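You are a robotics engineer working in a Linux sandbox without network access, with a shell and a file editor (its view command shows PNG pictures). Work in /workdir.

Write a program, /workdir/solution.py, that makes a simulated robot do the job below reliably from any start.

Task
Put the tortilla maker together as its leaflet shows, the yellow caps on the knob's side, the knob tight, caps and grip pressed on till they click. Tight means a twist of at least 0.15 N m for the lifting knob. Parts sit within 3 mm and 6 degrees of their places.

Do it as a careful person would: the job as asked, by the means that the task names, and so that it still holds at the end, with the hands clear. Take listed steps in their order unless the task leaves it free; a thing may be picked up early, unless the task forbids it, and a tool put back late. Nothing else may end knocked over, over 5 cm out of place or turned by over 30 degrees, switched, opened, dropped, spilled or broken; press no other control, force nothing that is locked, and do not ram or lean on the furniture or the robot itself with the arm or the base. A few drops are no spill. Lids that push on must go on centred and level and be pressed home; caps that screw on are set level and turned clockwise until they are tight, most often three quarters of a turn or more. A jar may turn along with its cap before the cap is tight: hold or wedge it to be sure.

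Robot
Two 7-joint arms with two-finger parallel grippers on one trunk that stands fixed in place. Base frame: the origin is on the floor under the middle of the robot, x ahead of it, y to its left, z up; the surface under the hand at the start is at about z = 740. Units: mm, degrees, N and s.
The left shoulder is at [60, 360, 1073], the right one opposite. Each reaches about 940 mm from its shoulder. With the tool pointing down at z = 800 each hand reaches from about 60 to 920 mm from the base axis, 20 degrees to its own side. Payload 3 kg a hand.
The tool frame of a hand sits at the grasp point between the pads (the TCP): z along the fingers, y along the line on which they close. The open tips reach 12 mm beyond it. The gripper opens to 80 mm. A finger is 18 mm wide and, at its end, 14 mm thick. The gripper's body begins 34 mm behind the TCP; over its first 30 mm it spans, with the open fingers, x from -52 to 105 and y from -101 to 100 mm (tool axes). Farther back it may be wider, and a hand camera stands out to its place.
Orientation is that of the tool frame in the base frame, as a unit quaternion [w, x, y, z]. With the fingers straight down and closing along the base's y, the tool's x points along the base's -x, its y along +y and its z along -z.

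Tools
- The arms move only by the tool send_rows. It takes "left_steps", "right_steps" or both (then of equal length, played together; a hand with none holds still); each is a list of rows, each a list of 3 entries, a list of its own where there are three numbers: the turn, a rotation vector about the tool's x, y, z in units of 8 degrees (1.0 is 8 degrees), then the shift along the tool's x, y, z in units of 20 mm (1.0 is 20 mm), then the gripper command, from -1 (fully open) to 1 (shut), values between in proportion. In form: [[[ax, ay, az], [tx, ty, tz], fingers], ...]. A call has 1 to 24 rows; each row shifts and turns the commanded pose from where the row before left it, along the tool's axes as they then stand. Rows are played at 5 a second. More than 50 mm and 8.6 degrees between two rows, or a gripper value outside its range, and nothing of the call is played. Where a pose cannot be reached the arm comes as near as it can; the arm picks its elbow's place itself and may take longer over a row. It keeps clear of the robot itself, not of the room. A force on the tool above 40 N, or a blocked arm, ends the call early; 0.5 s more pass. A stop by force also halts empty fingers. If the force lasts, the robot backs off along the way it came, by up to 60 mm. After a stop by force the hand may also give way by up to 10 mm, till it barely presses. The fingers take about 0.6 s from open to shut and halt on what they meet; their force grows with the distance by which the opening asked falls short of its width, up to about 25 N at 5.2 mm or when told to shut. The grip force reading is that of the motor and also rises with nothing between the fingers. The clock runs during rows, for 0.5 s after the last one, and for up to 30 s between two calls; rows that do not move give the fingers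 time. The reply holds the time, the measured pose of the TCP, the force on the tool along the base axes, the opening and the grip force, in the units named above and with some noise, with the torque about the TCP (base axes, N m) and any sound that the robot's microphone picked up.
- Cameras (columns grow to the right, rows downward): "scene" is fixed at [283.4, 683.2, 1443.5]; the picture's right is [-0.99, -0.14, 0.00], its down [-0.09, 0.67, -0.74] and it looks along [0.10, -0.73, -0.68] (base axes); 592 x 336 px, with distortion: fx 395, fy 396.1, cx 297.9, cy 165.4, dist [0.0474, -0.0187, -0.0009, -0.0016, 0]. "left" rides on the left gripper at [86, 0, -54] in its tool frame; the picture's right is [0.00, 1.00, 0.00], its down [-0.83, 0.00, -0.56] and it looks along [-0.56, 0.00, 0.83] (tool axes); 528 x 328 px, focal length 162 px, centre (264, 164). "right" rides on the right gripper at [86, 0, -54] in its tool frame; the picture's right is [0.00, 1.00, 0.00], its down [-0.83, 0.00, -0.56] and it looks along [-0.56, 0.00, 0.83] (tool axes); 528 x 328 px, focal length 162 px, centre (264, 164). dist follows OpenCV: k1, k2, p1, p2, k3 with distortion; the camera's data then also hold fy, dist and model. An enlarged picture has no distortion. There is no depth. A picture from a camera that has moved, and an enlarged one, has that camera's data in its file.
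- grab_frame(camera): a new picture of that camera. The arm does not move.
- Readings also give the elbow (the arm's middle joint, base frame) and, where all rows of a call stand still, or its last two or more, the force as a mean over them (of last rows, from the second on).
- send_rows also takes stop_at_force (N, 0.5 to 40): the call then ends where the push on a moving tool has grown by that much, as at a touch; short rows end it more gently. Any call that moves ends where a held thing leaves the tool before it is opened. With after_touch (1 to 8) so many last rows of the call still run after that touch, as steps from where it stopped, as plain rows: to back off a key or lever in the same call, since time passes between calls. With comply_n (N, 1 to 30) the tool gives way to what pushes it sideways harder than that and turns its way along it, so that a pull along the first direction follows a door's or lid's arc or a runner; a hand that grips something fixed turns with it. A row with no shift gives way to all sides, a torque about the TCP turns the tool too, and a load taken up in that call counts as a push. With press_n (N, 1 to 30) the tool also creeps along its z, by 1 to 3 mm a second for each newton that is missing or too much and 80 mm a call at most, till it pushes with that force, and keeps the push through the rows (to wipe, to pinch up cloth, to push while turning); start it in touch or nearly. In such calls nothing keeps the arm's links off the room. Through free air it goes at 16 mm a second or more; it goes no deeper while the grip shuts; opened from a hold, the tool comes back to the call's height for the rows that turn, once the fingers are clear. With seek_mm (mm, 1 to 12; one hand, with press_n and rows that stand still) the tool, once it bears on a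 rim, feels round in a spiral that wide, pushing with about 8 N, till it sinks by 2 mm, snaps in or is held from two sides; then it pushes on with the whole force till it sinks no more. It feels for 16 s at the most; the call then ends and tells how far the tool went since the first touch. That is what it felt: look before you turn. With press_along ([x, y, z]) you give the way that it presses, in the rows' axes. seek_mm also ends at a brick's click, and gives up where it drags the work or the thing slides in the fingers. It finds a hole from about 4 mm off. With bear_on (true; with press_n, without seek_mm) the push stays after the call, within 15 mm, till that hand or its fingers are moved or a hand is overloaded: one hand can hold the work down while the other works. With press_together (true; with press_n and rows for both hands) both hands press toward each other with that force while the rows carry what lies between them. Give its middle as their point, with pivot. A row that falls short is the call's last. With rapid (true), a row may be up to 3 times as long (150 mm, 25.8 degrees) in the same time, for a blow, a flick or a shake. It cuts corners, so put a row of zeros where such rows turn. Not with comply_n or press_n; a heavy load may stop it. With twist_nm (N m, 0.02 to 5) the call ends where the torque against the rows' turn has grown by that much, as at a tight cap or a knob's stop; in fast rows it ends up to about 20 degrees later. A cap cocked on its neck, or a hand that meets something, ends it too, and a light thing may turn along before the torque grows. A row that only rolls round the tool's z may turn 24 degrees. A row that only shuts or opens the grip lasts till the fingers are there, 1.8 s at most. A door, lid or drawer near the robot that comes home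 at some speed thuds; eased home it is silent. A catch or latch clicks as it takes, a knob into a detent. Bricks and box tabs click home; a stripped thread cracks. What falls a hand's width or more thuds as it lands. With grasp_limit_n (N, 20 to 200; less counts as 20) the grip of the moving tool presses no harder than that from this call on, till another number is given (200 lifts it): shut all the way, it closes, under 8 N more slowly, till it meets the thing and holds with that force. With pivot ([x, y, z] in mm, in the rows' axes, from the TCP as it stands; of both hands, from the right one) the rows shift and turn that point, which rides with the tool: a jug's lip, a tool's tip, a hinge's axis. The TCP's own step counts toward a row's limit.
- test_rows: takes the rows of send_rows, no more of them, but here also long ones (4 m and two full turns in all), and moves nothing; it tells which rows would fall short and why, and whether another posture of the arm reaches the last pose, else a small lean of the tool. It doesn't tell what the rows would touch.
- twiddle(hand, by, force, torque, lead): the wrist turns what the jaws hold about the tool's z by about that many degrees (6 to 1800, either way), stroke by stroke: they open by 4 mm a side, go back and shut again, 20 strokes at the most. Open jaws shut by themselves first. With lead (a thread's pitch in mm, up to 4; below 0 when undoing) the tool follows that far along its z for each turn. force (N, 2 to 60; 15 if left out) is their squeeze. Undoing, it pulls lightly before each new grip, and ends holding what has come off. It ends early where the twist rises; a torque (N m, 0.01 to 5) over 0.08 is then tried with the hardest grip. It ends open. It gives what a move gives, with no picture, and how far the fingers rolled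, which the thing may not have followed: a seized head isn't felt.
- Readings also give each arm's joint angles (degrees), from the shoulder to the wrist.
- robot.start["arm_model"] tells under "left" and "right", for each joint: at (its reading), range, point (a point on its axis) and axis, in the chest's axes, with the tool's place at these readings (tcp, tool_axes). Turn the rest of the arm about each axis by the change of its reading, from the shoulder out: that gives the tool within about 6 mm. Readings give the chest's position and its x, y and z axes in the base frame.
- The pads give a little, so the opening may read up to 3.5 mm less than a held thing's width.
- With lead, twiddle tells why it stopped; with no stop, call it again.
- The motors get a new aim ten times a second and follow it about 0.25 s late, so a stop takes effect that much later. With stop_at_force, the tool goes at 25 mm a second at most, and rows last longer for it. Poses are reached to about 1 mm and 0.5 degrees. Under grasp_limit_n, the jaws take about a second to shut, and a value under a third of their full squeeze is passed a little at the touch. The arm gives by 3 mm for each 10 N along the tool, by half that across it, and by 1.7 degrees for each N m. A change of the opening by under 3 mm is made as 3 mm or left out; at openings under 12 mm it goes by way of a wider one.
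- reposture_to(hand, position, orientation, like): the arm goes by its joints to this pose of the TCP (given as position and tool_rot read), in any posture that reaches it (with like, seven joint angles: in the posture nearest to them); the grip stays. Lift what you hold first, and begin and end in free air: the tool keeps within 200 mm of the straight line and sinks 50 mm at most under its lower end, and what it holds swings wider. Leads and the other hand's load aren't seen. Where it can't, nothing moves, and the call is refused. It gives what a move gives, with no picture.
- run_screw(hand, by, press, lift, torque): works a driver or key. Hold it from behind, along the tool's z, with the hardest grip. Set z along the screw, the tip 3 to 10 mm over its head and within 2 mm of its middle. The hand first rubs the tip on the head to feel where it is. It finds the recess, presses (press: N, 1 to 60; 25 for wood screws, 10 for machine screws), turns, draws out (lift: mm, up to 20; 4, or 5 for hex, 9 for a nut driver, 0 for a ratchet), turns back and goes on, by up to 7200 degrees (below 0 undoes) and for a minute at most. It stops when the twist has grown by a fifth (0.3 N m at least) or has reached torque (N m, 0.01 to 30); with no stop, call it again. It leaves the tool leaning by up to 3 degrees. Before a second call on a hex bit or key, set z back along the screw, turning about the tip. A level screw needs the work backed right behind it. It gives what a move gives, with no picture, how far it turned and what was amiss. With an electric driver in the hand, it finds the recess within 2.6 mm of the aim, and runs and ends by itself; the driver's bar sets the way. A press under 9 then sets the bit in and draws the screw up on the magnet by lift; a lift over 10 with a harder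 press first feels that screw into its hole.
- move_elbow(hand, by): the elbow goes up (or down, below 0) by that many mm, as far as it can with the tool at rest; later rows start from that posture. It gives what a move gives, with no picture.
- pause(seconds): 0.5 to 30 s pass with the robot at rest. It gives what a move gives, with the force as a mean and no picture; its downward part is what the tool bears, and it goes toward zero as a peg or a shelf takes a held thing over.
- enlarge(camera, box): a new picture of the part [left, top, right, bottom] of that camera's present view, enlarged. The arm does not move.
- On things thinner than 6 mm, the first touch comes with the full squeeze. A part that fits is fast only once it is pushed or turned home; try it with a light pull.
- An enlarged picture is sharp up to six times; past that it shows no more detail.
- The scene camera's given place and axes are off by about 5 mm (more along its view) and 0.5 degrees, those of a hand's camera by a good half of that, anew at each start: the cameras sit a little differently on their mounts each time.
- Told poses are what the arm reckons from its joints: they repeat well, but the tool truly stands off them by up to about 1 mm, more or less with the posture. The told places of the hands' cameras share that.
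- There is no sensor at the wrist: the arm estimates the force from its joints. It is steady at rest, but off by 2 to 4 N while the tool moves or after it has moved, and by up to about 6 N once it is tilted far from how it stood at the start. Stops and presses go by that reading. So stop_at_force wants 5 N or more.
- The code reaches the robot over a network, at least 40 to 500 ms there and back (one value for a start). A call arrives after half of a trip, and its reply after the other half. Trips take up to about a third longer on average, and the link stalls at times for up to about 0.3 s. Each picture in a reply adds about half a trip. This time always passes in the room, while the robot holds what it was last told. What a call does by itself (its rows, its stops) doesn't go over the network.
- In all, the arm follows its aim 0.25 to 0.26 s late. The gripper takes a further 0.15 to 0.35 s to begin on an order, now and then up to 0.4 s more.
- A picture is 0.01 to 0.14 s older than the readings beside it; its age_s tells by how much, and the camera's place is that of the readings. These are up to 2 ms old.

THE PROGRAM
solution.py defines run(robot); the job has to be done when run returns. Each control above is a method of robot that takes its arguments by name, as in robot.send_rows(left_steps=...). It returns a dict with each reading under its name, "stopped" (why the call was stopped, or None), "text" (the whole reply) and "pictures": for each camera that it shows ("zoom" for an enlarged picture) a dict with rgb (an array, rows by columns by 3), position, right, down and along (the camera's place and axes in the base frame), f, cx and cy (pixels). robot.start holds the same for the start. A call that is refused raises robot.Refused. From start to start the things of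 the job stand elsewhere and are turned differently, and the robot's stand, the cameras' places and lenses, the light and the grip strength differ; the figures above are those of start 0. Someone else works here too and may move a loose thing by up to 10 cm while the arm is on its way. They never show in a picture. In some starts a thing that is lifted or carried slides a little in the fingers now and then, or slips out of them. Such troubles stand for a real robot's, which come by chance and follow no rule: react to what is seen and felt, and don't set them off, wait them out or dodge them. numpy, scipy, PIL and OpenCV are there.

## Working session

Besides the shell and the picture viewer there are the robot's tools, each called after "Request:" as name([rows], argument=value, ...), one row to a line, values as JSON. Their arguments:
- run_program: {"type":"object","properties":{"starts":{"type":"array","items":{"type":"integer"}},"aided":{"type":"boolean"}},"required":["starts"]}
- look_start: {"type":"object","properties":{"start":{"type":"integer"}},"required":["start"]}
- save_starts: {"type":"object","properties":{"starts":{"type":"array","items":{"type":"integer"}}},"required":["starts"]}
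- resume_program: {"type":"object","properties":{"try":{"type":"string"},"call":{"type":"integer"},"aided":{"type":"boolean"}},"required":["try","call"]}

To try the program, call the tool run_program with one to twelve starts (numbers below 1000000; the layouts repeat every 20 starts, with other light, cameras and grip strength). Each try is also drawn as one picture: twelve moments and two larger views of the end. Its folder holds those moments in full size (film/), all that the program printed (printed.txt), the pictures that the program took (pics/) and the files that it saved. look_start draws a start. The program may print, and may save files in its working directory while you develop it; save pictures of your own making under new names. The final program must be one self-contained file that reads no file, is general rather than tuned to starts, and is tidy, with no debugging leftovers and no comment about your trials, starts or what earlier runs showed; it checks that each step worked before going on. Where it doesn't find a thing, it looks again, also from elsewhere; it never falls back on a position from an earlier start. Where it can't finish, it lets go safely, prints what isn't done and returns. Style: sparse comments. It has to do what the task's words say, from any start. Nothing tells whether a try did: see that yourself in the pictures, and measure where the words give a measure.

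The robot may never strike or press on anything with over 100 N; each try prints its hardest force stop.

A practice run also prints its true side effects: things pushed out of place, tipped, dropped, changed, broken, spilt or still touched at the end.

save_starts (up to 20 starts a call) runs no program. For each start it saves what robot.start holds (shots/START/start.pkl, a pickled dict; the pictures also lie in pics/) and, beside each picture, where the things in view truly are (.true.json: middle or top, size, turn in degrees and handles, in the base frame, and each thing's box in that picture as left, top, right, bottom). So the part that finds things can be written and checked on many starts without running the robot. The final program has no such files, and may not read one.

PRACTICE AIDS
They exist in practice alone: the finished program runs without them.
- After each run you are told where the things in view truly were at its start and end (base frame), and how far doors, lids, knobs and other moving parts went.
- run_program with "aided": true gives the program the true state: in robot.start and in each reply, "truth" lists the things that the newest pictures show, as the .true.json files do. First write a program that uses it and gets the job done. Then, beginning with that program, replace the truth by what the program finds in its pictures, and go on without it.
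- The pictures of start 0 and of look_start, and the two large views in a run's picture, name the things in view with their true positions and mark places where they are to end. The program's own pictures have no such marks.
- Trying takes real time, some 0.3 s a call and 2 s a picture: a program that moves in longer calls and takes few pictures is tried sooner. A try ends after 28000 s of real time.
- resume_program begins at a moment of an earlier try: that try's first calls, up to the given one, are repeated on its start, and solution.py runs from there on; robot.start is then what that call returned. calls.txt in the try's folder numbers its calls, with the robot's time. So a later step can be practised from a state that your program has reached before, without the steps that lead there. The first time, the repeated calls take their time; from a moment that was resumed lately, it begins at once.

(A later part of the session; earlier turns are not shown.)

Request:
run_program(starts=[310,344,347])

```text
start 310: the program ran to its end; ended at 470 s after 409 calls; force stops 0; side effects: none; picture: runs/078_start310/film.png
truly, at the start (base frame, mm): tortilla maker base middle [530.0, -171.0, 752.0], turned -94.0 degrees; press liner middle [620.0, -393.0, 751.0], turned 101.0 degrees; short press post middle [323.0, 11.0, 773.0], turned 37.0 degrees; short press post middle [322.0, 80.0, 773.0], turned 176.0 degrees; tall press post middle [328.0, -145.0, 785.0], turned -91.0 degrees; tall press post middle [347.0, -98.0, 785.0], turned -8.0 degrees; pressing plate middle [571.0, 45.0, 762.0], turned -81.0 degrees; press lever middle [574.0, 209.0, 751.0], turned -87.0 degrees; hinge pin middle [407.0, -352.0, 755.0], turned -1.0 degrees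; hinge pin middle [447.0, -353.0, 755.0], turned -1.0 degrees; lifting knob middle [410.0, -549.0, 754.0], turned 168.0 degrees; pin cap middle [403.0, -443.0, 755.0], turned -2.0 degrees; pin cap middle [443.0, -444.0, 755.0], turned -2.0 degrees; lever grip middle [487.0, -393.0, 759.0], turned -2.0 degrees; pin rest middle [448.0, -392.0, 747.0], turned -92.0 degrees; tortilla maker leaflet middle [840.0, -32.0, 873.0], turned -86.0 degrees
truly, at the end (base frame, mm): tortilla maker base middle [530.0, -170.0, 752.0], turned -94.0 degrees; press liner middle [529.0, -183.0, 771.0], turned -94.0 degrees; short press post middle [631.0, -203.0, 781.0], turned 86.0 degrees; short press post middle [635.0, -151.0, 781.0], turned 86.0 degrees; tall press post middle [429.0, -138.0, 793.0], turned -94.0 degrees; tall press post middle [425.0, -190.0, 793.0], turned -94.0 degrees; pressing plate middle [544.0, -170.0, 786.0], turned -94.0 degrees; press lever middle [574.0, 209.0, 751.0], turned -87.0 degrees; hinge pin middle [407.0, -352.0, 755.0], turned -1.0 degrees; hinge pin middle [447.0, -353.0, 755.0], turned -1.0 degrees; lifting knob middle [410.0, -549.0, 754.0], turned 168.0 degrees; pin cap middle [403.0, -443.0, 755.0], turned -2.0 degrees; pin cap middle [443.0, -444.0, 755.0], turned -2.0 degrees; lever grip middle [487.0, -393.0, 759.0], turned -2.0 degrees; pin rest middle [448.0, -392.0, 747.0], turned -92.0 degrees; post holder middle [380.0, 47.0, 750.0], turned -90.0 degrees
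truly, parts that move: brown carton right bottom flap turns from 90 (shut) to 0 (open) degrees: -0 at the start, -0 to -0 on the way, -0 at the end; brown carton right wall turns from 90 (shut) to 0 (open) degrees: 2 at the start, 2 to 2 on the way, 2 at the end
Setback with the plate: the plate does not go between the posts.
303 the plate does not go between the posts

start 344: the program ran to its end; ended at 447 s after 296 calls; force stops 0; side effects: none; picture: runs/078_start344/film.png
truly, at the start (base frame, mm): tortilla maker base middle [537.0, -55.0, 752.0], turned -91.0 degrees; press liner middle [606.0, -281.0, 751.0], turned 0.0 degrees; short press post middle [377.0, -66.0, 773.0], turned 67.0 degrees; short press post middle [341.0, 308.0, 773.0], turned 114.0 degrees; tall press post middle [364.0, -18.0, 785.0], turned 12.0 degrees; tall press post middle [609.0, 403.0, 785.0], turned -69.0 degrees; pressing plate middle [540.0, 142.0, 762.0], turned -94.0 degrees; press lever middle [614.0, 280.0, 751.0], turned -82.0 degrees; hinge pin middle [382.0, -294.0, 755.0], turned -13.0 degrees; hinge pin middle [421.0, -304.0, 755.0], turned -13.0 degrees; lifting knob middle [614.0, -420.0, 754.0], turned 85.0 degrees; pin cap middle [359.0, -382.0, 755.0], turned -14.0 degrees; pin cap middle [398.0, -392.0, 755.0], turned -14.0 degrees; lever grip middle [452.0, -351.0, 759.0], turned -14.0 degrees; pin rest middle [413.0, -342.0, 747.0], turned -104.0 degrees; post holder middle [380.0, 147.0, 750.0], turned -90.0 degrees
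truly, at the end (base frame, mm): tortilla maker base middle [538.0, -55.0, 752.0], turned -91.0 degrees; press liner middle [538.0, -69.0, 771.0], turned -91.0 degrees; short press post middle [641.0, -30.0, 781.0], turned 89.0 degrees; short press post middle [640.0, -83.0, 781.0], turned 89.0 degrees; tall press post middle [434.0, -80.0, 793.0], turned 89.0 degrees; tall press post middle [435.0, -27.0, 793.0], turned 89.0 degrees; pressing plate middle [552.0, -55.0, 786.0], turned -91.0 degrees; press lever middle [614.0, 280.0, 751.0], turned -82.0 degrees; hinge pin middle [382.0, -294.0, 755.0], turned -13.0 degrees; hinge pin middle [421.0, -304.0, 755.0], turned -13.0 degrees; lifting knob middle [614.0, -420.0, 754.0], turned 85.0 degrees; pin cap middle [359.0, -382.0, 755.0], turned -14.0 degrees; pin cap middle [398.0, -392.0, 755.0], turned -14.0 degrees; lever grip middle [452.0, -351.0, 759.0], turned -14.0 degrees; post holder middle [380.0, 147.0, 750.0], turned -90.0 degrees; tortilla maker leaflet middle [837.0, -36.0, 873.0], turned -90.0 degrees

start 347: the program ran to its end; ended at 476 s after 421 calls; force stops 0; side effects: none; picture: runs/078_start347/film.png
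truly, at the start (base frame, mm): tortilla maker base middle [654.0, -82.0, 752.0], turned -83.0 degrees; press liner middle [735.0, -284.0, 751.0], turned -90.0 degrees; short press post middle [476.0, -142.0, 773.0], turned 66.0 degrees; short press post middle [617.0, 383.0, 773.0], turned 30.0 degrees; tall press post middle [450.0, 287.0, 785.0], turned 23.0 degrees; tall press post middle [451.0, 72.0, 785.0], turned 145.0 degrees; pressing plate middle [708.0, 144.0, 762.0], turned 177.0 degrees; press lever middle [747.0, 294.0, 751.0], turned -94.0 degrees; hinge pin middle [497.0, -306.0, 755.0], turned 17.0 degrees; hinge pin middle [536.0, -294.0, 755.0], turned 17.0 degrees; lifting knob middle [802.0, -403.0, 754.0], turned 39.0 degrees; pin cap middle [523.0, -393.0, 755.0], turned 17.0 degrees; pin cap middle [561.0, -381.0, 755.0], turned 17.0 degrees; lever grip middle [586.0, -319.0, 759.0], turned 17.0 degrees; pin rest middle [549.0, -331.0, 747.0], turned -73.0 degrees; post holder middle [530.0, 147.0, 750.0], turned -90.0 degrees
truly, at the end (base frame, mm): tortilla maker base middle [635.0, -85.0, 752.0], turned -82.0 degrees; press liner middle [637.0, -100.0, 771.0], turned -82.0 degrees; short press post middle [733.0, -45.0, 781.0], turned 97.0 degrees; short press post middle [740.0, -97.0, 781.0], turned -82.0 degrees; tall press post middle [529.0, -73.0, 793.0], turned 98.0 degrees; tall press post middle [536.0, -125.0, 793.0], turned 98.0 degrees; pressing plate middle [651.0, -83.0, 786.0], turned -82.0 degrees; press lever middle [747.0, 294.0, 751.0], turned -94.0 degrees; hinge pin middle [497.0, -306.0, 755.0], turned 17.0 degrees; hinge pin middle [536.0, -294.0, 755.0], turned 17.0 degrees; lifting knob middle [802.0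, -403.0, 754.0], turned 39.0 degrees; pin cap middle [523.0, -393.0, 755.0], turned 17.0 degrees; pin cap middle [561.0, -381.0, 755.0], turned 17.0 degrees; lever grip middle [586.0, -319.0, 759.0], turned 17.0 degrees; post holder middle [530.0, 147.0, 750.0], turned -90.0 degrees; pin rest middle [549.0, -331.0, 747.0], turned -73.0 degrees
Setback with the liner: the liner is not in its place.
159 the liner is not in its place
```

```bash
cd /workdir && cp dev/final_v6.py solution.py; for d in $(ls -d runs/0*_start* | tail -3); do echo $d; sed -n '/CHECKPOINT 8/,$p' $d/log.txt | grep "^\[" | grep -v "send_rows stopped" | cut -c1-210 | head -34; done
```

```text
runs/078_start310
[255 318s r382] CHECKPOINT 8
[255 318s r383] take plate right [572.09  45.34 762.  ] 1.65 [127.28 127.28  -0.  ]
[260 325s r387]    weak fit fit_0260_057_plate 0.52
[260 325s r387] inspect plate [(0.52, 300)] [1.77 0.44 0.  ] 0.13
[262 328s r388] advance [  0.  -0. -25.] moved [ -0.5   0.  -25.3] left -0.30 [-0.4 -0.9  1.2] False
[263 329s r389] closed 29.90 29.2 [-1.4 -1.3  1.6]
[273 338s r400] align plate daim [ 1.12  1.09 -6.07] 0.30 hold [-5.35  0.25 37.09] base [ 530.33 -169.74  739.05] [ -0.    -0.   -93.66]
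[278 340s r404] align plate daim [-0.02 -0.04  0.01] 0.02 hold [-5.35  0.25 37.1 ] base [ 530.33 -169.8   739.05] [  0.    -0.   -93.66]
[281 344s r409] advance [ -0.  -0. -22.] moved [  0.   -0.2 -22. ] left 0.00 [-0.9  0.1 -2.5] False
[283 347s r414] advance [ -0.  -0. -22.] moved [  0.3  -0.1 -21.6] left 0.40 [-0.5 -0.9 -3.4] False
[285 350s r418] advance [ -0.  -0. -15.] moved [ -0.5   0.4 -14.4] left 0.60 [-2.9 -0.9  0.8] False
[287 350s r420] bar 0 [ -1.46 101.03  29.57]
[289 354s r426] advance [ -0.  -0. -15.] moved [ -0.5   0.3 -14. ] left 1.00 [-3.6  0.6  0.1] False
[291 355s r429] bar 1.80 [  1.57 105.    30.28]
[293 359s r436] advance [ -0.  -0. -15.] moved [ -0.5   0.6 -14.8] left 0.20 [-0.6  1.2 -0.3] False
[295 360s r438] bar -1.80 [ -2.02 103.25  29.96]
[297 364s r445] advance [ -0.  -0. -15.] moved [ -0.1   0.3 -13.3] left 1.70 [-1.5 -0.1  0.1] False
[299 364s r447] bar 3.40 [  3.85 103.27  30.67]
[301 368s r455] advance [ -0.  -0. -15.] moved [ -0.7   0.7 -14. ] left 1.00 [-2.1 -1.2 -0.7] False
[303 369s r457] bar -3.40 [ -3.78 103.56  30.44]
[303 369s r457] FAILED Failed('the plate does not go between the posts') 
[303 369s r457] CHECKPOINT f303
[314 386s r479] advance [-0.  -0.  -7.5] moved [-0.5  0.  -7.5] left 0.00 [-0.6  0.6 -0.3] False
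[368 426s r509] follow_base 0.88 0.44 0.01
[368 426s r510] take plate right [551.82  56.24 761.52] 1.73 [127.28 127.28  -0.  ]
[373 434s r514]    weak fit fit_0373_069_plate 0.55
[373 434s r514] inspect plate [(0.55, 299)] [-1.79  0.69  0.5 ] 0.17
[375 438s r516] advance [  0.   0. -25.] moved [  0.9   0.2 -25.3] left -0.30 [0.8 1.6 1.3] False
[376 439s r516] closed 29.90 28.8 [0.1 1.3 1.2]
[387 449s r531] align plate daim [-0.07  0.48 -5.91] 0.11 hold [-5.37  0.26 36.7 ] base [ 530.37 -169.81  739.05] [  0.     0.   -93.66]
[392 451s r533] align plate daim [-0.01 -0.04 -0.03] 0.02 hold [-5.36  0.26 36.67] base [ 530.37 -169.85  739.05] [  0.    -0.   -93.66]
[395 456s r537] advance [ -0.  -0. -22.] moved [  0.8   1.  -22.3] left -0.30 [-0.4 -1.1 -3.1] False
[397 458s r541] advance [ -0.  -0. -22.] moved [  0.5   0.1 -21.8] left 0.20 [ 0.9 -2.7 -2.4] False
[399 461s r544] advance [ -0.  -0. -15.] moved [  0.1  -0.2 -15. ] left 0.00 [ 2.  -1.7 -2.4] False
runs/078_start344
[255 390s r423] CHECKPOINT 8
[255 390s r424] take plate left [540.6  141.88 762.  ] 1.73 [127.28 127.28  -0.  ]
[261 403s r432] inspect plate [(0.65, 299)] [-0.28  0.48  0.  ] 0.09
[263 408s r434] advance [ -0.   0. -25.] moved [  0.3   0.3 -25.3] left -0.30 [-0.1  0.4 -0.4] False
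[264 409s r435] closed 30.10 29.5 [ 0.1 -0.2 -0.3]
[274 418s r447] align plate daim [-0.1   1.7  -5.78] 0.27 hold [-2.6   0.23 36.79] base [537.9  -53.83 739.32] [ -0.     0.   -90.91]
[279 422s r452] align plate daim [ 0.    0.08 -0.03] 0.03 hold [-2.6   0.27 36.76] base [537.9  -53.77 739.32] [  0.    -0.   -90.91]
[282 428s r456] advance [ -0.  -0. -22.] moved [  0.1   0.2 -21.5] left 0.50 [ 0.5 -0.4 -5.5] False
[284 432s r462] advance [ -0.  -0. -22.] moved [ -0.7  -0.1 -22. ] left 0.00 [ 0.3 -1.3 -4.6] False
[286 435s r466] advance [ -0.  -0. -15.] moved [ -0.1   0.  -14.7] left 0.30 [-0.2 -1.1 -5.1] False
[288 436s r468] bar 0 [-0.12 99.09 21.12]
[289 438s r470] advance [ -0.  -0. -16.] moved [  0.2   0.3 -15.9] left 0.10 [ 0.1 -0.9 -4.1] False
[290 440s r473] advance [-0. -0. -9.] moved [ 0.4 -0.7 -6.2] left 2.80 [-2.1 -1.7  1.2] False
[296 446s r479] check plate 0.89 [-0.07 -0.66 -0.82] [-0.02  0.28  0.01]
[296 446s r479] CHECKPOINT 9
runs/078_start347
[380 435s r474] CHECKPOINT 8
[380 435s r474] take plate left [707.1  143.32 762.  ] 2.26 [-127.28  127.28    0.  ]
[385 439s r478]    weak fit fit_0385_066_plate 0.60
[385 439s r478] inspect plate [(0.6, 351)] [ 0.78 -0.42  0.  ] 0.08
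[387 443s r479] advance [ -0.  -0. -25.] moved [ -0.4   0.  -24.5] left 0.50 [0.3 0.  0. ] False
[388 444s r480] closed 30.10 34.2 [-0.1 -0.6  0.2]
[399 455s r494] align plate daim [ 0.82  1.06 -5.6 ] 0.40 hold [ 3.27 -0.05 37.51] base [635.05 -84.93 739.04] [ -0.     0.   -82.11]
[404 457s r497] align plate daim [ 0.79  0.   -0.05] 0.12 hold [ 3.22 -0.06 37.46] base [635.89 -84.99 739.04] [  0.    -0.   -82.11]
[407 462s r500] advance [ -0.  -0. -22.] moved [  0.2   0.1 -21.9] left 0.10 [-0.3  0.2 -4. ] False
[409 464s r503] advance [ -0.  -0. -22.] moved [  0.2   0.3 -22.5] left -0.50 [ 0.3  0.1 -3.4] False
[411 467s r506] advance [ -0.  -0. -15.] moved [  0.3  -0.2 -14.7] left 0.30 [ 0.5  0.3 -5. ] False
[413 468s r507] bar 0 [ -0.14 100.11  20.9 ]
[414 469s r508] advance [ -0.  -0. -16.] moved [ -0.9  -0.3 -16.4] left -0.40 [ 0.1 -1.  -4.1] False
[415 471s r510] advance [-0. -0. -9.] moved [ 0.4 -0.1 -6.2] left 2.80 [-1.1 -0.4  2.3] False
[421 476s r514] check plate 0.93 [ 0.25  0.38 -0.51] [ 0.34 -0.04  0.05]
[421 476s r514] CHECKPOINT 9
```

```bash
cd /workdir && ls && ls dev && cat build.sh && grep -n "def fit_plate" -A95 src/j_steps.py
```

```text
build.sh
dev
pics
runs
shots
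solution.py
src
start0
view
armdraw.py
cal.pkl
cal2.pkl
callpics.py
cases.py
common.py
devtools.py
dims.py
ed.py
f.sh
film.py
final_v1.py
final_v2.py
final_v3.py
final_v4.py
final_v5.py
final_v6.py
final_views.py
fw.py
grip_far.py
kin_sim.py
layouts.py
lg.sh
lib0.py
lint.py
mont.py
off.py
pics.py
pins.py
places.py
plan.py
planall.sh
raw.py
rw.sh
score.py
spy.py
stuck.py
sv.py
t1.py
t10.py
t11.py
t12.py
t13.py
t14.py
t15.py
t16.py
t2.py
t3.py
t4.py
t5.py
t6.py
t7.py
t8.py
t9.py
tools_at.py
topview.py
want.txt
x_a.py
x_b.py
x_borrow.py
x_cap.py
x_drop.py
x_knob.py
x_s.py
x_survey.py
#!/bin/bash
cd /workdir
if [ "$1" = final ]; then cat src/*.py | grep -v '# DEV$' | sed -e :a -e '/^\n*$/{$d;N;ba' -e '}' > solution.py
else cat src/*.py dev/devtools.py "$@" > solution.py; fi
python3 -m py_compile solution.py && rm -rf __pycache__ && wc -l solution.py
101:def fit_plate(world):
102-    """The plate only just fits between the posts, so it passes the tall ones at a distance and the short ones leaning on the tall."""
103-    grasp, seat = fetch(world, Task("plate", [shift(LEVELS["plate"] * Z)], 90 * Z))
104-    arm, thing = grasp.arm, grasp.arm.held
105-    hover = lambda *offset: arm.go(world.base.pose @ shift(offset) @ seat @ inv(arm.hold), 12)
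106-    align(arm, seat, 84 * Z, (0, 100, 30))
107-    for y, height in ((4.5, 84), (-2, 62)):
108-        hover(0, y, height)
109-        lower(arm, 22, 8)
110-    for x in (0, 1.8, -1.8, 3.4, -3.4):  # a bar that lands on a post tips the plate in the fingers, unfelt
111-        hover(x, -0.4, 37)
112-        advance(arm, -15 * Z, 8)
113-        arm.rest()
114-        see_held(arm)
115-        log("bar", x, apply(inv(world.base.pose @ seat) @ thing.pose, 100 * Y))  # DEV
116-        if apply(inv(world.base.pose @ seat) @ thing.pose, 100 * Y)[2] < 26:
117-            break
118-    else:
119-        raise Failed("the plate does not go between the posts")
120-    lower(arm, 16, 12)
121-    advance(arm, -9 * Z, 9, 10)
122-    release(arm, grasp.width)
123-    check_seat(arm, thing, seat, 6, 2)
124-
125-
126-def fit_lever(world):
127-    grasp, seat = fetch(world, Task("lever", [shift(LEVELS["lever"] * Z)], 43 * Z))
128-    arm, thing = grasp.arm, grasp.arm.held
129-    align(arm, seat, 35 * Z, (0, -103, 5))
130-    lower(arm, 29, 8)
131-    advance(arm, -9 * Z, 8, 10)
132-    release(arm, grasp.width)
133-    check_seat(arm, thing, seat, 6, 2)
134-
135-
136-def thread_pin(arm, pin, seat):
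137-    """Feeds the pin in short steps, following the base, and tries a little aside where it catches on a rim."""
138-    world = arm.world
139-    offset = (inv(world.base.pose) @ arm.aim @ arm.hold)[:3, 3] - seat[:3, 3]
140-    out, centre, catches = offset[0], offset * (0, 1, 1), 0
141-
142-    def feed(out):
143-        arm.line(world.base.pose @ shift(out * X + centre + SPIRAL[catches]) @ seat @ inv(arm.hold), 10, stop_at_force=6)
144-        f, st, b = arm.read("force"), bool(world.state["stopped"]), world.base.pose  # DEV
145-        pin.pose = arm.pose @ arm.hold
146-        see_base(world, [arm.look(world.base.points)])
147-        rel = inv(world.base.pose @ shift(seat[:3, 3])) @ pin.pose  # DEV
148-        log("feed", out, catches, "head", rel[:3, 3], "F", f @ b[:3, :3], st, "base", apply(inv(b) @ world.base.pose, seat[:3, 3]) - seat[:3, 3], angle(b, world.base.pose))  # DEV
149-        return (inv(world.base.pose) @ pin.pose)[0, 3] - seat[0, 3]
150-
151-    while catches < (len(SPIRAL) if out < -14 else 5):
152-        if catches:
153-            feed(out - 2.5)
154-        aim, hold = min(out + 6, 0.7), arm.hold
155-        out = max(out, feed(aim))
156-        if -64 < out < -58 and not catches:
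157-            see_held(arm)
158-            log("midway", angle(arm.hold, hold), (arm.hold - hold)[:3, 3])  # DEV
159-            if angle(arm.hold, hold) > 15:
160-                raise Failed("the pin has missed the hole")
161-            arm.hold = hold
162-        if out < aim - 3:
163-            catches += 1
164-        elif aim > 0:
165-            return
166-        else:
167-            centre, catches = np.clip(0.9 * (centre + SPIRAL[catches]), -1.5, 1.5), 0
168-    if out < -45:  # farther in, it is let go to find its own line
169-        raise Failed("the pin does not go through")
170-
171-
172-def nearest(world, point):
173-    """The fitted part that is closest to a point of the base."""
174-    return min((t for t in world.assembly if t.seated), key=lambda t: np.linalg.norm(t.middle - apply(world.base.pose, point)))
175-
176-
177-def post_anchor(world, side, y, z):
178-    post, hole = nearest(world, (26 * side, y, 45)), np.array([36 * side, y, z])
179-    return post, apply(inv(post.pose) @ world.base.pose, hole), hole
180-
181-
182-def fit_pin(world, hinge):
183-    y, z = HINGES[hinge]
184-    seat = shift(-54, y, z)
185-    true_up(world, hinge, see_hinge)
186-    if pin := started(world, "pin", seat, -X, 72):
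187-        grasp = easiest(world, pin)
188-        close_on(pin, grasp, loose=False)
189-        seat[:3, :3] = (inv(world.base.pose) @ pin.pose)[:3, :3]
190-        grasp.arm.bear(pin, world.base.pose @ shift(-100 * X) @ seat @ grasp.tool)
191-    else:
192-        unseen = lambda grasp, goal: 25 * hides_tip(grasp.arm, inv(grasp.tool))
193-        grasp, seat = fetch(world, Task("pin", [seat @ roll for roll in ROLLS], -100 * X, extra=unseen))
194-        pin = grasp.arm.held
195-        align(grasp.arm, seat, -93 * X, (103, 0, 0), post_anchor(world, -1, y, z))
196-    thread_pin(grasp.arm, pin, seat)
```

```bash
cd /workdir && ls runs | tail -5 && grep -n "bar\|CHECKPOINT\|plate\|align" runs/078_start310/log.txt | head -60; cat dev/want.txt; sed -n 1,100p src/j_steps.py
```

```text
077_start348
078_start310
078_start344
078_start347
plan
1:[0 0s r0] CHECKPOINT 0
12:[96 91s r80] found ['plate'] plate [572.09  45.34 761.18] 0.89
21:[96 91s r99] CHECKPOINT 1
26:[112 134s r130] align liner daim [ -0.31   0.1  -15.98] 0.36 hold [  0.38 -93.67  18.91] base [ 530.54 -170.35  738.98] [  0.11   0.19 -93.59]
27:[116 137s r134] align liner daim [0.   0.09 0.09] 0.06 hold [  0.35 -93.62  18.97] base [ 530.47 -170.37  738.91] [  0.05   0.13 -93.58]
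30:[134 154s r154] CHECKPOINT 2
36:[152 184s r196] align short post daim [  0.18   0.07 -16.11] 0.09 hold [-0.9   0.04 57.83] base [ 530.36 -169.81  738.79] [  0.08   0.09 -93.69]
37:[157 186s r202] align short post daim [-0.26  0.22 -0.02] 0.07 hold [-0.59  0.1  57.81] base [ 530.37 -169.75  738.79] [  0.02   0.06 -93.7 ]
43:[166 198s r220] CHECKPOINT 3
44:[166 198s r220] CHECKPOINT 4
50:[182 221s r251] align short post daim [ -0.3   -0.35 -16.54] 0.33 hold [ 0.17  0.04 57.34] base [ 529.95 -170.22  738.58] [  0.28  -0.18 -93.8 ]
51:[187 224s r257] align short post daim [ 0.49 -0.18  0.44] 0.25 hold [ 0.25 -0.01 57.85] base [ 530.21 -170.39  738.67] [  0.33   0.07 -93.67]
55:[195 233s r268] CHECKPOINT 5
61:[211 256s r300] align tall post daim [ -0.28   1.   -16.24] 0.28 hold [-2.11  0.02 81.47] base [ 530.17 -170.31  739.03] [  0.15  -0.07 -93.71]
62:[216 259s r305] align tall post daim [ 0.99 -0.18 -0.16] 0.01 hold [-0.99 -0.03 81.04] base [ 530.04 -170.5   739.29] [  0.14  -0.08 -93.72]
66:[224 268s r315] CHECKPOINT 6
72:[241 289s r336] align tall post daim [  0.22  -0.71 -16.13] 0.11 hold [-21.14   0.01  79.21] base [ 530.43 -170.51  739.15] [  0.19  -0.   -93.7 ]
73:[246 292s r340] align tall post daim [-0.07  0.04  0.16] 0.05 hold [-21.17   0.02  79.32] base [ 530.25 -170.52  739.13] [  0.13   0.01 -93.71]
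79:[255 318s r382] CHECKPOINT 7
80:[255 318s r382] CHECKPOINT 8
81:[255 318s r383] take plate right [572.09  45.34 762.  ] 1.65 [127.28 127.28  -0.  ]
82:[260 325s r387]    weak fit fit_0260_057_plate 0.52
83:[260 325s r387] inspect plate [(0.52, 300)] [1.77 0.44 0.  ] 0.13
86:[273 338s r400] align plate daim [ 1.12  1.09 -6.07] 0.30 hold [-5.35  0.25 37.09] base [ 530.33 -169.74  739.05] [ -0.    -0.   -93.66]
87:[278 340s r404] align plate daim [-0.02 -0.04  0.01] 0.02 hold [-5.35  0.25 37.1 ] base [ 530.33 -169.8   739.05] [  0.    -0.   -93.66]
91:[287 350s r420] bar 0 [ -1.46 101.03  29.57]
93:[291 355s r429] bar 1.80 [  1.57 105.    30.28]
95:[295 360s r438] bar -1.80 [ -2.02 103.25  29.96]
97:[299 364s r447] bar 3.40 [  3.85 103.27  30.67]
99:[303 369s r457] bar -3.40 [ -3.78 103.56  30.44]
100:[303 369s r457] FAILED Failed('the plate does not go between the posts') 
105:    File "solution.py", line 2077, in fit_plate
106:      raise Failed("the plate does not go between the posts")
107:  <run_path>.Failed: the plate does not go between the posts
109:[303 369s r457] CHECKPOINT f303
112:[368 426s r510] take plate right [551.82  56.24 761.52] 1.73 [127.28 127.28  -0.  ]
113:[373 434s r514]    weak fit fit_0373_069_plate 0.55
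114:[373 434s r514] inspect plate [(0.55, 299)] [-1.79  0.69  0.5 ] 0.17
117:[387 449s r531] align plate daim [-0.07  0.48 -5.91] 0.11 hold [-5.37  0.26 36.7 ] base [ 530.37 -169.81  739.05] [  0.     0.   -93.66]
118:[392 451s r533] align plate daim [-0.01 -0.04 -0.03] 0.02 hold [-5.36  0.26 36.67] base [ 530.37 -169.85  739.05] [  0.    -0.   -93.66]
122:[401 462s r545] bar 0 [-0.38 99.94 21.59]
125:[409 470s r554] check plate 0.80 [-0.12 -0.39 -0.86] [0.05 0.36 0.16]
126:[409 470s r554] CHECKPOINT 9
[]
# ---------------------------------------------------------------- the leaflet's steps

ROLLS = [turn(X, a) for a in (0, -12, 12, -24, 24)]
HINGES = {"plate": (103, 57), "lever": (-103, 80)}
LEVELS = {"plate": 24, "lever": 69}
FAR_ENDS = {"plate": (55, -51, 0), "lever": (0, 155, 0)}
PUSH_FITS = {"cap": (18, 11.5), "grip": (60, 24)}  # length, and how far it goes over its mate
STUD = shift(55, -51, 44)


def fit_liner(world):
    grasp, seat = fetch(world, Task("liner", [shift(0, 0, 20)], 25 * Z))
    arm, thing = grasp.arm, grasp.arm.held
    align(arm, seat, 10 * Z)
    nudge(arm, arm.aim)
    lower(arm, 9.5, 6, spread=2.2)
    centre, square = arm.aim, 1.4 * np.array([(1, 1, 0), (1, -1, 0), (-1, -1, 0), (-1, 1, 0), (0, 0, 0)])
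    for corner in square:  # its far edge may lie on the rim unfelt
        arm.line(shift(world.base.pose[:3, :3] @ corner) @ centre, 5, stop_at_force=10)
    release(arm, grasp.width)
    check_seat(arm, thing, seat, 2, 1.2)


def fit_post(world, kind, y):
    holes = [shift(x, y, 8) for x in (-26, 26)]
    holes = [hole for hole in holes if all(distance(world.base.pose @ hole, t.pose) > 5 for t in world.assembly)]
    for hole in holes:
        if post := started(world, kind, hole, Z, 2):
            post.pose, post.seated = world.base.pose @ hole, True
            return
    grasp, seat = fetch(world, Task(kind, [hole @ twin for hole in holes for twin in twins(kind)], 36 * Z, (0, 0, 18)))
    arm, thing = grasp.arm, grasp.arm.held
    align(arm, seat, 20 * Z, (0, 0, 0))
    if advance(arm, -23 * Z, 7, 10) > 5:
        press(arm, -Z, 15, seek_mm=2)
    release(arm, grasp.width)
    check_seat(arm, thing, seat, 3.5)
    thing.pose = world.base.pose @ seat


def nudge(arm, goal):
    """A very small level move, repeated till the readings show it."""
    for _ in range(5):
        way, twist = (goal - arm.pose)[:3, 3] * (1, 1, 0), rotvec(goal @ inv(arm.pose))[2]
        way[np.abs(way) < 0.3] = 0
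        if not way.any() and abs(twist) < 0.2:
            break
        arm.go(shift(arm.aim[:3, 3] + 0.7 * way) @ turn(Z, 0.8 * twist) @ shift(-arm.aim[:3, 3]) @ arm.aim, 15, stop_at_force=10)


def see_hinge(arm, thing):
    """Measures how the plate or the lever lies between its posts, by its long edges and its end. Returns how well they show."""
    world, (y, z), gauge = arm.world, HINGES[thing.kind], joined([thing])
    edges = gauge.shape.edges
    gauge.shape.edges = edges[(np.abs(edges[:, 4]) > 0.9) | (edges[:, 1] / y > 1.1)]
    end, inward = apply(world.base.pose, [(0, y + way * np.sign(y), z + 15) for way in (15, -18)])
    peer(arm, inward, world.base.middle)  # from here the end shows against the table
    views = [arm.look(world.base.points), arm.look(near(end, 42))]
    see_base(world, views)
    across = (inv(world.base.pose) @ thing.pose)[0, 3]
    starts = [world.base.pose @ shift(across, along, LEVELS[thing.kind]) for along in (0, -4, 4, -8, 8)]
    fits = [refit(world, views, gauge, FLAT, start=start, known=world.around([thing])) for start in starts]
    thing.pose, score = max(fits, key=lambda r: r[1])
    return score


def see_lie(arm, thing):
    """Measures how the plate or the lever lies on the base itself, whose posts may lean. Returns how well it shows."""
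    world = arm.world
    peer(arm, *apply(world.base.pose, [125 * Z, 125 * Y, -125 * Y]))
    views = [arm.look(apply(world.base.pose, [(-90, y, 24), (90, y, 24), (0, y, 98), (0, 0, 24)])) for y in (-130, 130)]
    see_base(world, views, ["base"])
    seat = world.base.pose @ shift(LEVELS[thing.kind] * Z)
    starts = [seat @ shift(along * Y) @ turn(Z, yaw) for along in (0, -3.5, 3.5) for yaw in (0, -1, 1)]
    fits = [refit(world, views, thing, FLAT, start=start) for start in starts]
    thing.pose, score = max(fits, key=lambda r: r[1] - 0.006 * distance(r[0], seat))
    return score


def true_up(world, kind, see=see_lie):
    """Sets the plate or the lever straight, with its hole on the hinge's line."""
    thing, seat = world.all(kind)[0], shift(LEVELS[kind] * Z)
    grasp = easiest(world, thing)
    arm, marks = grasp.arm, np.array([HINGES[kind][0] * Y, FAR_ENDS[kind]])
    arm.other.park()
    for limit in (1, 1, 1, 1.25, 1.6, np.inf):
        score = see(arm, thing)
        at_hinge, at_end = apply(inv(world.base.pose @ seat) @ thing.pose, marks) - marks
        log("true_up", thing.kind, score, at_hinge, at_end)  # DEV
        if max(abs(at_hinge[0]) / 2, abs(at_hinge[1]) / 0.5, np.linalg.norm(at_end) / 1.2) < limit:
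            break
        close_on(thing, dataclasses.replace(grasp, start=thing.pose), loose=False)
        along = (inv(thing.pose) @ arm.pose - grasp.tool)[1, 3]  # across, the fingers have centred the part
        nudge(arm, world.base.pose @ seat @ shift(along * Y) @ grasp.tool)
        release(arm, grasp.width)
        thing.pose = world.base.pose @ seat
    if score < 0.4 or np.linalg.norm([at_hinge, at_end], axis=1).max() > 2.8:
        raise Failed(f"the {kind} does not lie straight")
```

```bash
cd /workdir && cat src/i_skill.py
```

```text
# ---------------------------------------------------------------- handling parts

SPIRAL = np.array([0.3 * np.sqrt(k) * np.array([0, np.sin(2.4 * k), np.cos(2.4 * k)]) for k in range(18)])


def inspect(arm, thing):
    """Measures a loose part from close by, and makes sure that it and its neighbours are where they were."""
    world = arm.world
    arm.rest()
    if forget_moved(world, [arm.look(box=(0, 0, 1, 1))], thing.middle):
        raise Failed("something has been moved")
    views = [arm.look(thing.points)]
    level = grounded(thing)
    start, freedom = (thing.pose, (3, 3, 0.7, 0.5, 0.5, 3)) if level is None else (level, FLAT)
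    others = [] if thing.kind in SPURS else LOOKALIKES.get(thing.kind, [])
    fits = [refit(world, views, thing, freedom, start=start @ other) for other in [UPRIGHT] + others]
    shown = lambda T: thing.shape.edges[views[0].outline(thing.shape, T, screens_for(thing, world.things))[0], 14].sum()
    T, score = max([(fits[0][0], fits[0][1] + 0.03)] + fits[1:], key=lambda r: (r[1] - 0.4) * shown(r[0]))
    log("inspect", thing.kind, [(round(s, 2), round(shown(U))) for U, s in fits], T[:3, 3] - thing.pose[:3, 3], angle(T, thing.pose))  # DEV
    same, thing.pose = alike(thing.kind, T, thing.pose, 5, 7), T
    if score < (0.45 if same else 0.75):
        world.forget(thing)
    if score < 0.45 or not same:
        raise Failed(f"the {thing.kind} does not lie as it did")


def close_on(thing, grasp, loose=True):
    arm, world = grasp.arm, grasp.arm.world
    log("take", thing.kind, arm.side, thing.middle, grasp.cost, rotvec(grasp.tool))  # DEV
    thing.pose = grasp.start
    world.misses.append((arm, thing.pose @ grasp.tool))
    arm.other.park()
    arm.fingers(grasp.width + SLACK)
    arm.travel(raised(backed(thing.pose @ grasp.tool, 25), 25))
    if loose:
        inspect(arm, thing)
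    arm.go(backed(thing.pose @ grasp.tool, 25), 60)
    left = advance(arm, 25 * arm.aim[:3, 2], 9, 25)
    if left < 2.5 or advance(arm, left * arm.aim[:3, 2], 9, 8) < 3:
        arm.fingers(0)
    log("closed", arm.gap, arm.read("grasp_force"), arm.read("force"))  # DEV
    if not -4 < arm.gap - grasp.width < 2:
        if loose:
            world.forget(thing)
        raise Failed(f"the fingers missed the {thing.kind}")
    world.misses.pop()


def take(thing, grasp):
    arm = grasp.arm
    close_on(thing, grasp)
    arm.bear(thing)
    arm.go(raised(arm.aim, 30), 50)
    arm.rest()
    see_held(arm)


def release(arm, width):
    thing, arm.held = arm.held, None
    if thing:
        thing.pose = arm.pose @ arm.hold
    arm.fingers(width + SLACK)
    if stopped := arm.line(backed(arm.aim, 25), 60):
        raise Failed(f"the {arm.side} hand is caught ({stopped})")
    arm.aim = arm.pose
    arm.go(raised(arm.aim, 25), 100)


def see_base(world, views, kinds=("base", "short post", "tall post")):
    """Measures the base with its posts. The more of it the plate hides, the more of its pose is taken as known."""
    base, firm = world.base, [t for t in world.assembly if t.kind in kinds]
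    others, freedom = [t for t in world.things if t not in firm], (3, 3, 2, 0.3, 0.3, 3)
    for plate in world.all("plate"):
        freedom = FLAT if plate.seated else freedom if plate in world.around() else (3, 3, 0, 0, 0, 0)
    start = shift(*base.pose[:2, 3], np.median(world.heights)) @ turn(Z, heading(base.pose[:3, 0]))
    T, score = refit(world, views, joined(firm), freedom, start=start, known=others)
    if score < 0.45:
        raise Failed("the base is not where it was")
    if freedom[2]:
        world.heights.append(T[2, 3])
    world.carry(T @ inv(base.pose))


def align(arm, seat, gap, focus=None, anchor=None):
    """Brings the held part to the gap before its seat, seeing both in the same pictures.

    anchor is the mating part, a point on it, and where that point belongs on the base."""
    world, thing = arm.world, arm.held
    for limit in (1, 1, 1, 1.5, 2):
        arm.rest()
        thing.pose = arm.pose @ arm.hold
        close = [] if focus is None else [near(apply(thing.pose, focus), 26)]
        views = [arm.look(points) for points in [world.base.points, thing.points] + close]
        see_held(arm, views[1:])
        see_base(world, views)
        goal = world.base.pose @ seat @ inv(arm.hold)
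        if anchor:
            mate, point, place = anchor
            seen = refit(world, views, mate, (1, 1, 0, 0, 0, 0.3))[0]
            error = apply(inv(world.base.pose) @ seen, point) - place
            goal = shift(world.base.pose[:3, :3] @ (error - error @ unit(gap) * unit(gap))) @ goal
            log("anchor", apply(inv(world.base.pose) @ seen, point) - place)  # DEV
        if arm.room(goal) < -0.5 or arm.chain.solve(goal, passes=1)[0] is None:
            raise Failed(f"the {thing.kind} has slid too far in the fingers")
        T = shift(world.base.pose[:3, :3] @ gap) @ goal
        settled = distance(T, arm.aim) < 1.3 * limit and angle(T, arm.aim) < limit ** 2
        log("align", thing.kind, "daim", T[:3, 3] - arm.aim[:3, 3], angle(T, arm.aim), "hold", arm.hold[:3, 3], "base", world.base.pose[:3, 3], rotvec(world.base.pose))  # DEV
        arm.go(T, 30, stop_at_force=10)
        if settled:
            return
    raise Failed(f"the {thing.kind} does not hold still")


def advance(arm, way, force, speed=15):
    """Moves till the push has grown by the force. Returns how much of the way is left."""
    start, end = arm.pose, shift(way) @ arm.aim
    arm.line(end, speed, stop_at_force=force)
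    left = float((start[:3, 3] + way - arm.pose[:3, 3]) @ unit(way))
    if "on the row's line" in arm.world.state["text"]:
        arm.aim = shift(-left * unit(way)) @ end
    log("advance", way, "moved", arm.pose[:3, 3] - start[:3, 3], "left", left, arm.read("force"), bool(arm.world.state["stopped"]))  # DEV
    return left


def lower(arm, drop, force, short=2.7, spread=1.4):
    """Lowers the held part till it is at most so far short, trying a little aside where it catches."""
    goal = raised(arm.aim, -drop)
    for aside in spread * np.roll(SPIRAL, -1, axis=1):
        if aside.any():
            arm.line(shift(aside + drop * Z) @ goal, 10)
        if (drop := advance(arm, -drop * Z, force, 20 if drop > 15 else 9)) < short:
            return
    raise Failed(f"the {arm.held.kind} does not go down into its place")


def press(arm, direction, force, rows=4, **options):
    start = arm.pose  # DEV
    along = (direction @ arm.pose[:3, :3]).tolist()
    arm.world.play({arm: [arm.aim] * rows}, press_n=force, press_along=along, **options)
    log("press", options, "moved", arm.pose[:3, 3] - start[:3, 3], arm.read("force"), brief(arm.world.state))  # DEV


def check_seat(arm, thing, seat, limit=3.0, turn_limit=4.0):
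    """Looks whether a part that has been let go lies in its seat."""
    world = arm.world
    arm.rest()
    views = [arm.look(world.base.points), arm.look(thing.points)]
    see_base(world, views)
    thing.pose, score = refit(world, views, thing, (2, 2, 2, 2, 2, 2))
    goal = world.base.pose @ seat
    thing.seated = False  # DEV
    log("check", thing.kind, score, apply(inv(world.base.pose), thing.middle) - apply(seat, thing.shape.middle), rotvec(inv(goal) @ thing.pose))  # DEV
    if score < 0.45 or not alike(thing.kind, thing.pose, goal, limit, turn_limit):
        raise Failed(f"the {thing.kind} is not in its place")
    thing.seated = True


def set_down(arm, grasp):
    arm.travel(raised(grasp.goal, 25) @ inv(arm.hold))
    arm.rest()
    see_held(arm)
    arm.go(raised(grasp.goal, 6) @ inv(arm.hold), 40)
    advance(arm, -7.5 * Z, 6, 10)
    release(arm, grasp.width)


def best_of(plans):
    return min(((thing, plan) for thing, plan in plans if plan), key=lambda p: p[1].cost, default=(None, None))


def plan_clearing(world, things):
    """A loose part that keeps the hands from one of these, and a way to move it off."""
    others = [t for t in world.around() if t.kind in GRASPS and not t.seated]
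    for thing, other in itertools.product(things, others):
        if other is not thing and other.clearance(thing.points) < 40 and picks(world, thing, [other]):
            if grasp := plan_stopover(world, None, other, picks(world, other)):
                return other, grasp
    return None, None


def shoved(thing, point, way, steps=8):
    """The poses that a part on the table goes through while a point of it is moved along the way."""
    poses = [thing.pose]
    for at in np.linspace(point, point + way, steps, endpoint=False):
        lever = (at - apply(poses[-1], thing.shape.middle)) * (1, 1, 0)
        spin = np.cross(lever, way / steps)[2] / (lever @ lever + (thing.shape.size / 4) ** 2)
        poses.append(shift(at + way / steps) @ turn(Z, np.degrees(spin)) @ shift(-at) @ poses[-1])
    return poses


def ways_out(world, thing):
    """The pushes that best open a part to the fingers, each as its worth, a point of the part and a way."""
    if thing.kind == "lever" and abs(thing.pose[2, 0]) > 0.55:  # from its narrow side, a rising push rolls it over
        return [(0, thing.middle, s * unit(np.cross(thing.pose[:3, 1], Z)) + 3 * Z) for s in (-10, 10)]
    sizes, found = thing.shape.hi - thing.shape.lo, []
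    spots = [0] if sizes.max() < 60 else [0, -sizes.max() / 3, sizes.max() / 3]
    for spot, length, a in itertools.product(spots, (15, 30, 45, 70, 130), range(0, 360, 15)):
        point, way = thing.middle + spot * thing.pose[:3, sizes.argmax()], length * turn(Z, a)[:3, 0]
        poses = shoved(thing, point, way)
        rooms = [leeway(world, thing, T) for T in poses]
        if min(rooms) > min(rooms[0], 2) - 1.5 and abs(unit(point - thing.middle) @ unit(way)) < 0.6:
            found.append((min(rooms[-1], 32) - length / 10, point, way, Thing(thing.kind, poses[-2])))
    found = [(worth + 4 * min(len(picks(world, moved, [thing])), 10), point, way)
             for worth, point, way, moved in sorted(found, key=lambda f: f[0])[-80:]]
    return sorted(found, key=lambda f: f[0])[-25:]


def rake(world, thing):
    """Frees a part that the fingers can't get around: pushes it from behind, or else draws it under the fingertips."""
    points, options = thing.points - thing.middle * (1, 1, 0), []
    foot, top = points[:, 2].min(), points[np.linalg.norm(points[:, :2], axis=1) < 20, 2].max()
    ways, pitches = ways_out(world, thing), (*span(24, 12), -42, 42)
    for (worth, point, way), arm, yaw, pitch in itertools.product(ways, world.arms.values(), range(0, 360, 30), pitches):
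        heights = [top] if way[2] else [foot + 5, foot + 0.6 * (top - foot)]
        touches = [(0, height, 2 * k + 3 * bool(yaw % 90)) for k, height in enumerate(heights)]
        touches += [(0, top + 2, 10), (5, top + 2, 14)] * np.allclose(point, thing.middle)
        for ahead, height, cost in touches:
            T = pinch(np.r_[point[:2], height] + ahead * unit(way), heading(way) + yaw, pitch)
            T = T @ shift(10 * T[2, 0], 0, -11)  # it is the fingertips' lower edge that touches
            options.append((cost + abs(pitch) / 4 + 12 * world.repeats(arm, T) - worth, arm, T, way, height > top))
    for _, arm, T, way, on_top in sorted(options, key=lambda o: o[0]):
        start = T
        while not on_top and (lack := 4 - thing.clearance(apply(start, hand_shape(0).skin))) > 1.5:
            start, way = shift(-lack * unit(way)) @ start, way + lack * unit(way)
        if all(arm.effort(shift(step) @ start, 0, [thing]) < 7 for step in (0 * Z, way, way / 2, 40 * Z)):
            log("rake", thing.kind, thing.middle, way, on_top, arm.side, start[:3, 3], rotvec(T), _)  # DEV
            world.misses.append((arm, T))
            arm.other.park()
            arm.fingers(0)
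            arm.travel(raised(start, 30))
            advance(arm, -(30 + 6 * on_top) * Z, 6, 12)
            arm.line(raised(arm.aim, -2 * on_top), 10)
            arm.line(shift(way) @ arm.aim, 20, stop_at_force=14 if on_top else 7)
            return arm.go(raised(arm.aim, 45), 60)


def draw_base_near(world, x=630):
    """Draws the base toward the robot by a post, as far as x, so that the hands get at its far end."""
    posts = [t for t in world.assembly if "post" in t.kind]
    way = min(world.base.pose[0, 3] - x, world.base.points[:, 0].min() - world.area[0, 0])
    while way > 15 and min(t.clearance(world.base.points - (way + 5) * X) for t in world.around(world.assembly)) < 3:
        way -= 5
    if way <= 15 or not posts:
        return
    post = min(posts, key=lambda t: t.pose[0, 3])
    grasp = cheapest(picks(world, post), [shift(-way * X) @ post.pose], lambda g, goal: strain(g, goal, world.assembly))
    if not grasp:
        return
    close_on(post, grasp, loose=False)
    left = advance(grasp.arm, -way * X, 22, 25)
    world.carry(shift((left - way) * X))
    release(grasp.arm, grasp.width)
    grasp.arm.rest()
    see_base(world, [grasp.arm.look(world.base.points)])


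def fetch(world, task):
    """Picks up a part and brings it before one of its seats. Returns the grasp and that seat."""
    for _ in range(5):
        on_base = [t for t in world.loose(task.kind) if world.base.is_within(25, np.r_[t.middle[:2], TABLE])]
        options = {thing: picks(world, thing) for thing in on_base or world.loose(task.kind)}
        thing, grasp = best_of((t, plan_placing(world, task, t, grasps)) for t, grasps in options.items())
        limit = grasp.cost - 3 if grasp else np.inf
        moved, move = best_of((t, plan_stopover(world, task, t, grasps, limit))
                              for t, grasps in options.items() if grasps and limit > 10)
        if not grasp and not move:
            moved, move = plan_clearing(world, options)
        if move:
            take(moved, move)
            set_down(move.arm, move)
        elif grasp:
            seat = inv(world.base.pose) @ grasp.goal
            take(thing, grasp)
            grasp.arm.travel(world.base.pose @ shift(task.entry) @ seat @ inv(grasp.arm.hold))
            grasp.arm.entry = grasp.arm.aim
            world.misses.append((grasp.arm, grasp.goal @ grasp.tool))
            return grasp, seat
        else:
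            break
    for thing, grasps in options.items():
        behind_base = thing.middle[0] > world.base.points[:, 0].max() and world.base.is_within(90, thing.middle)
        if grasps or behind_base:
            draw_base_near(world, max(480, world.base.pose[0, 3] - 80))
        if not picks(world, thing):
            rake(world, thing)
        world.forget(thing)
    raise Failed(f"no way to bring the {task.kind} to its place" if options else f"the {task.kind} is nowhere to be seen")
```

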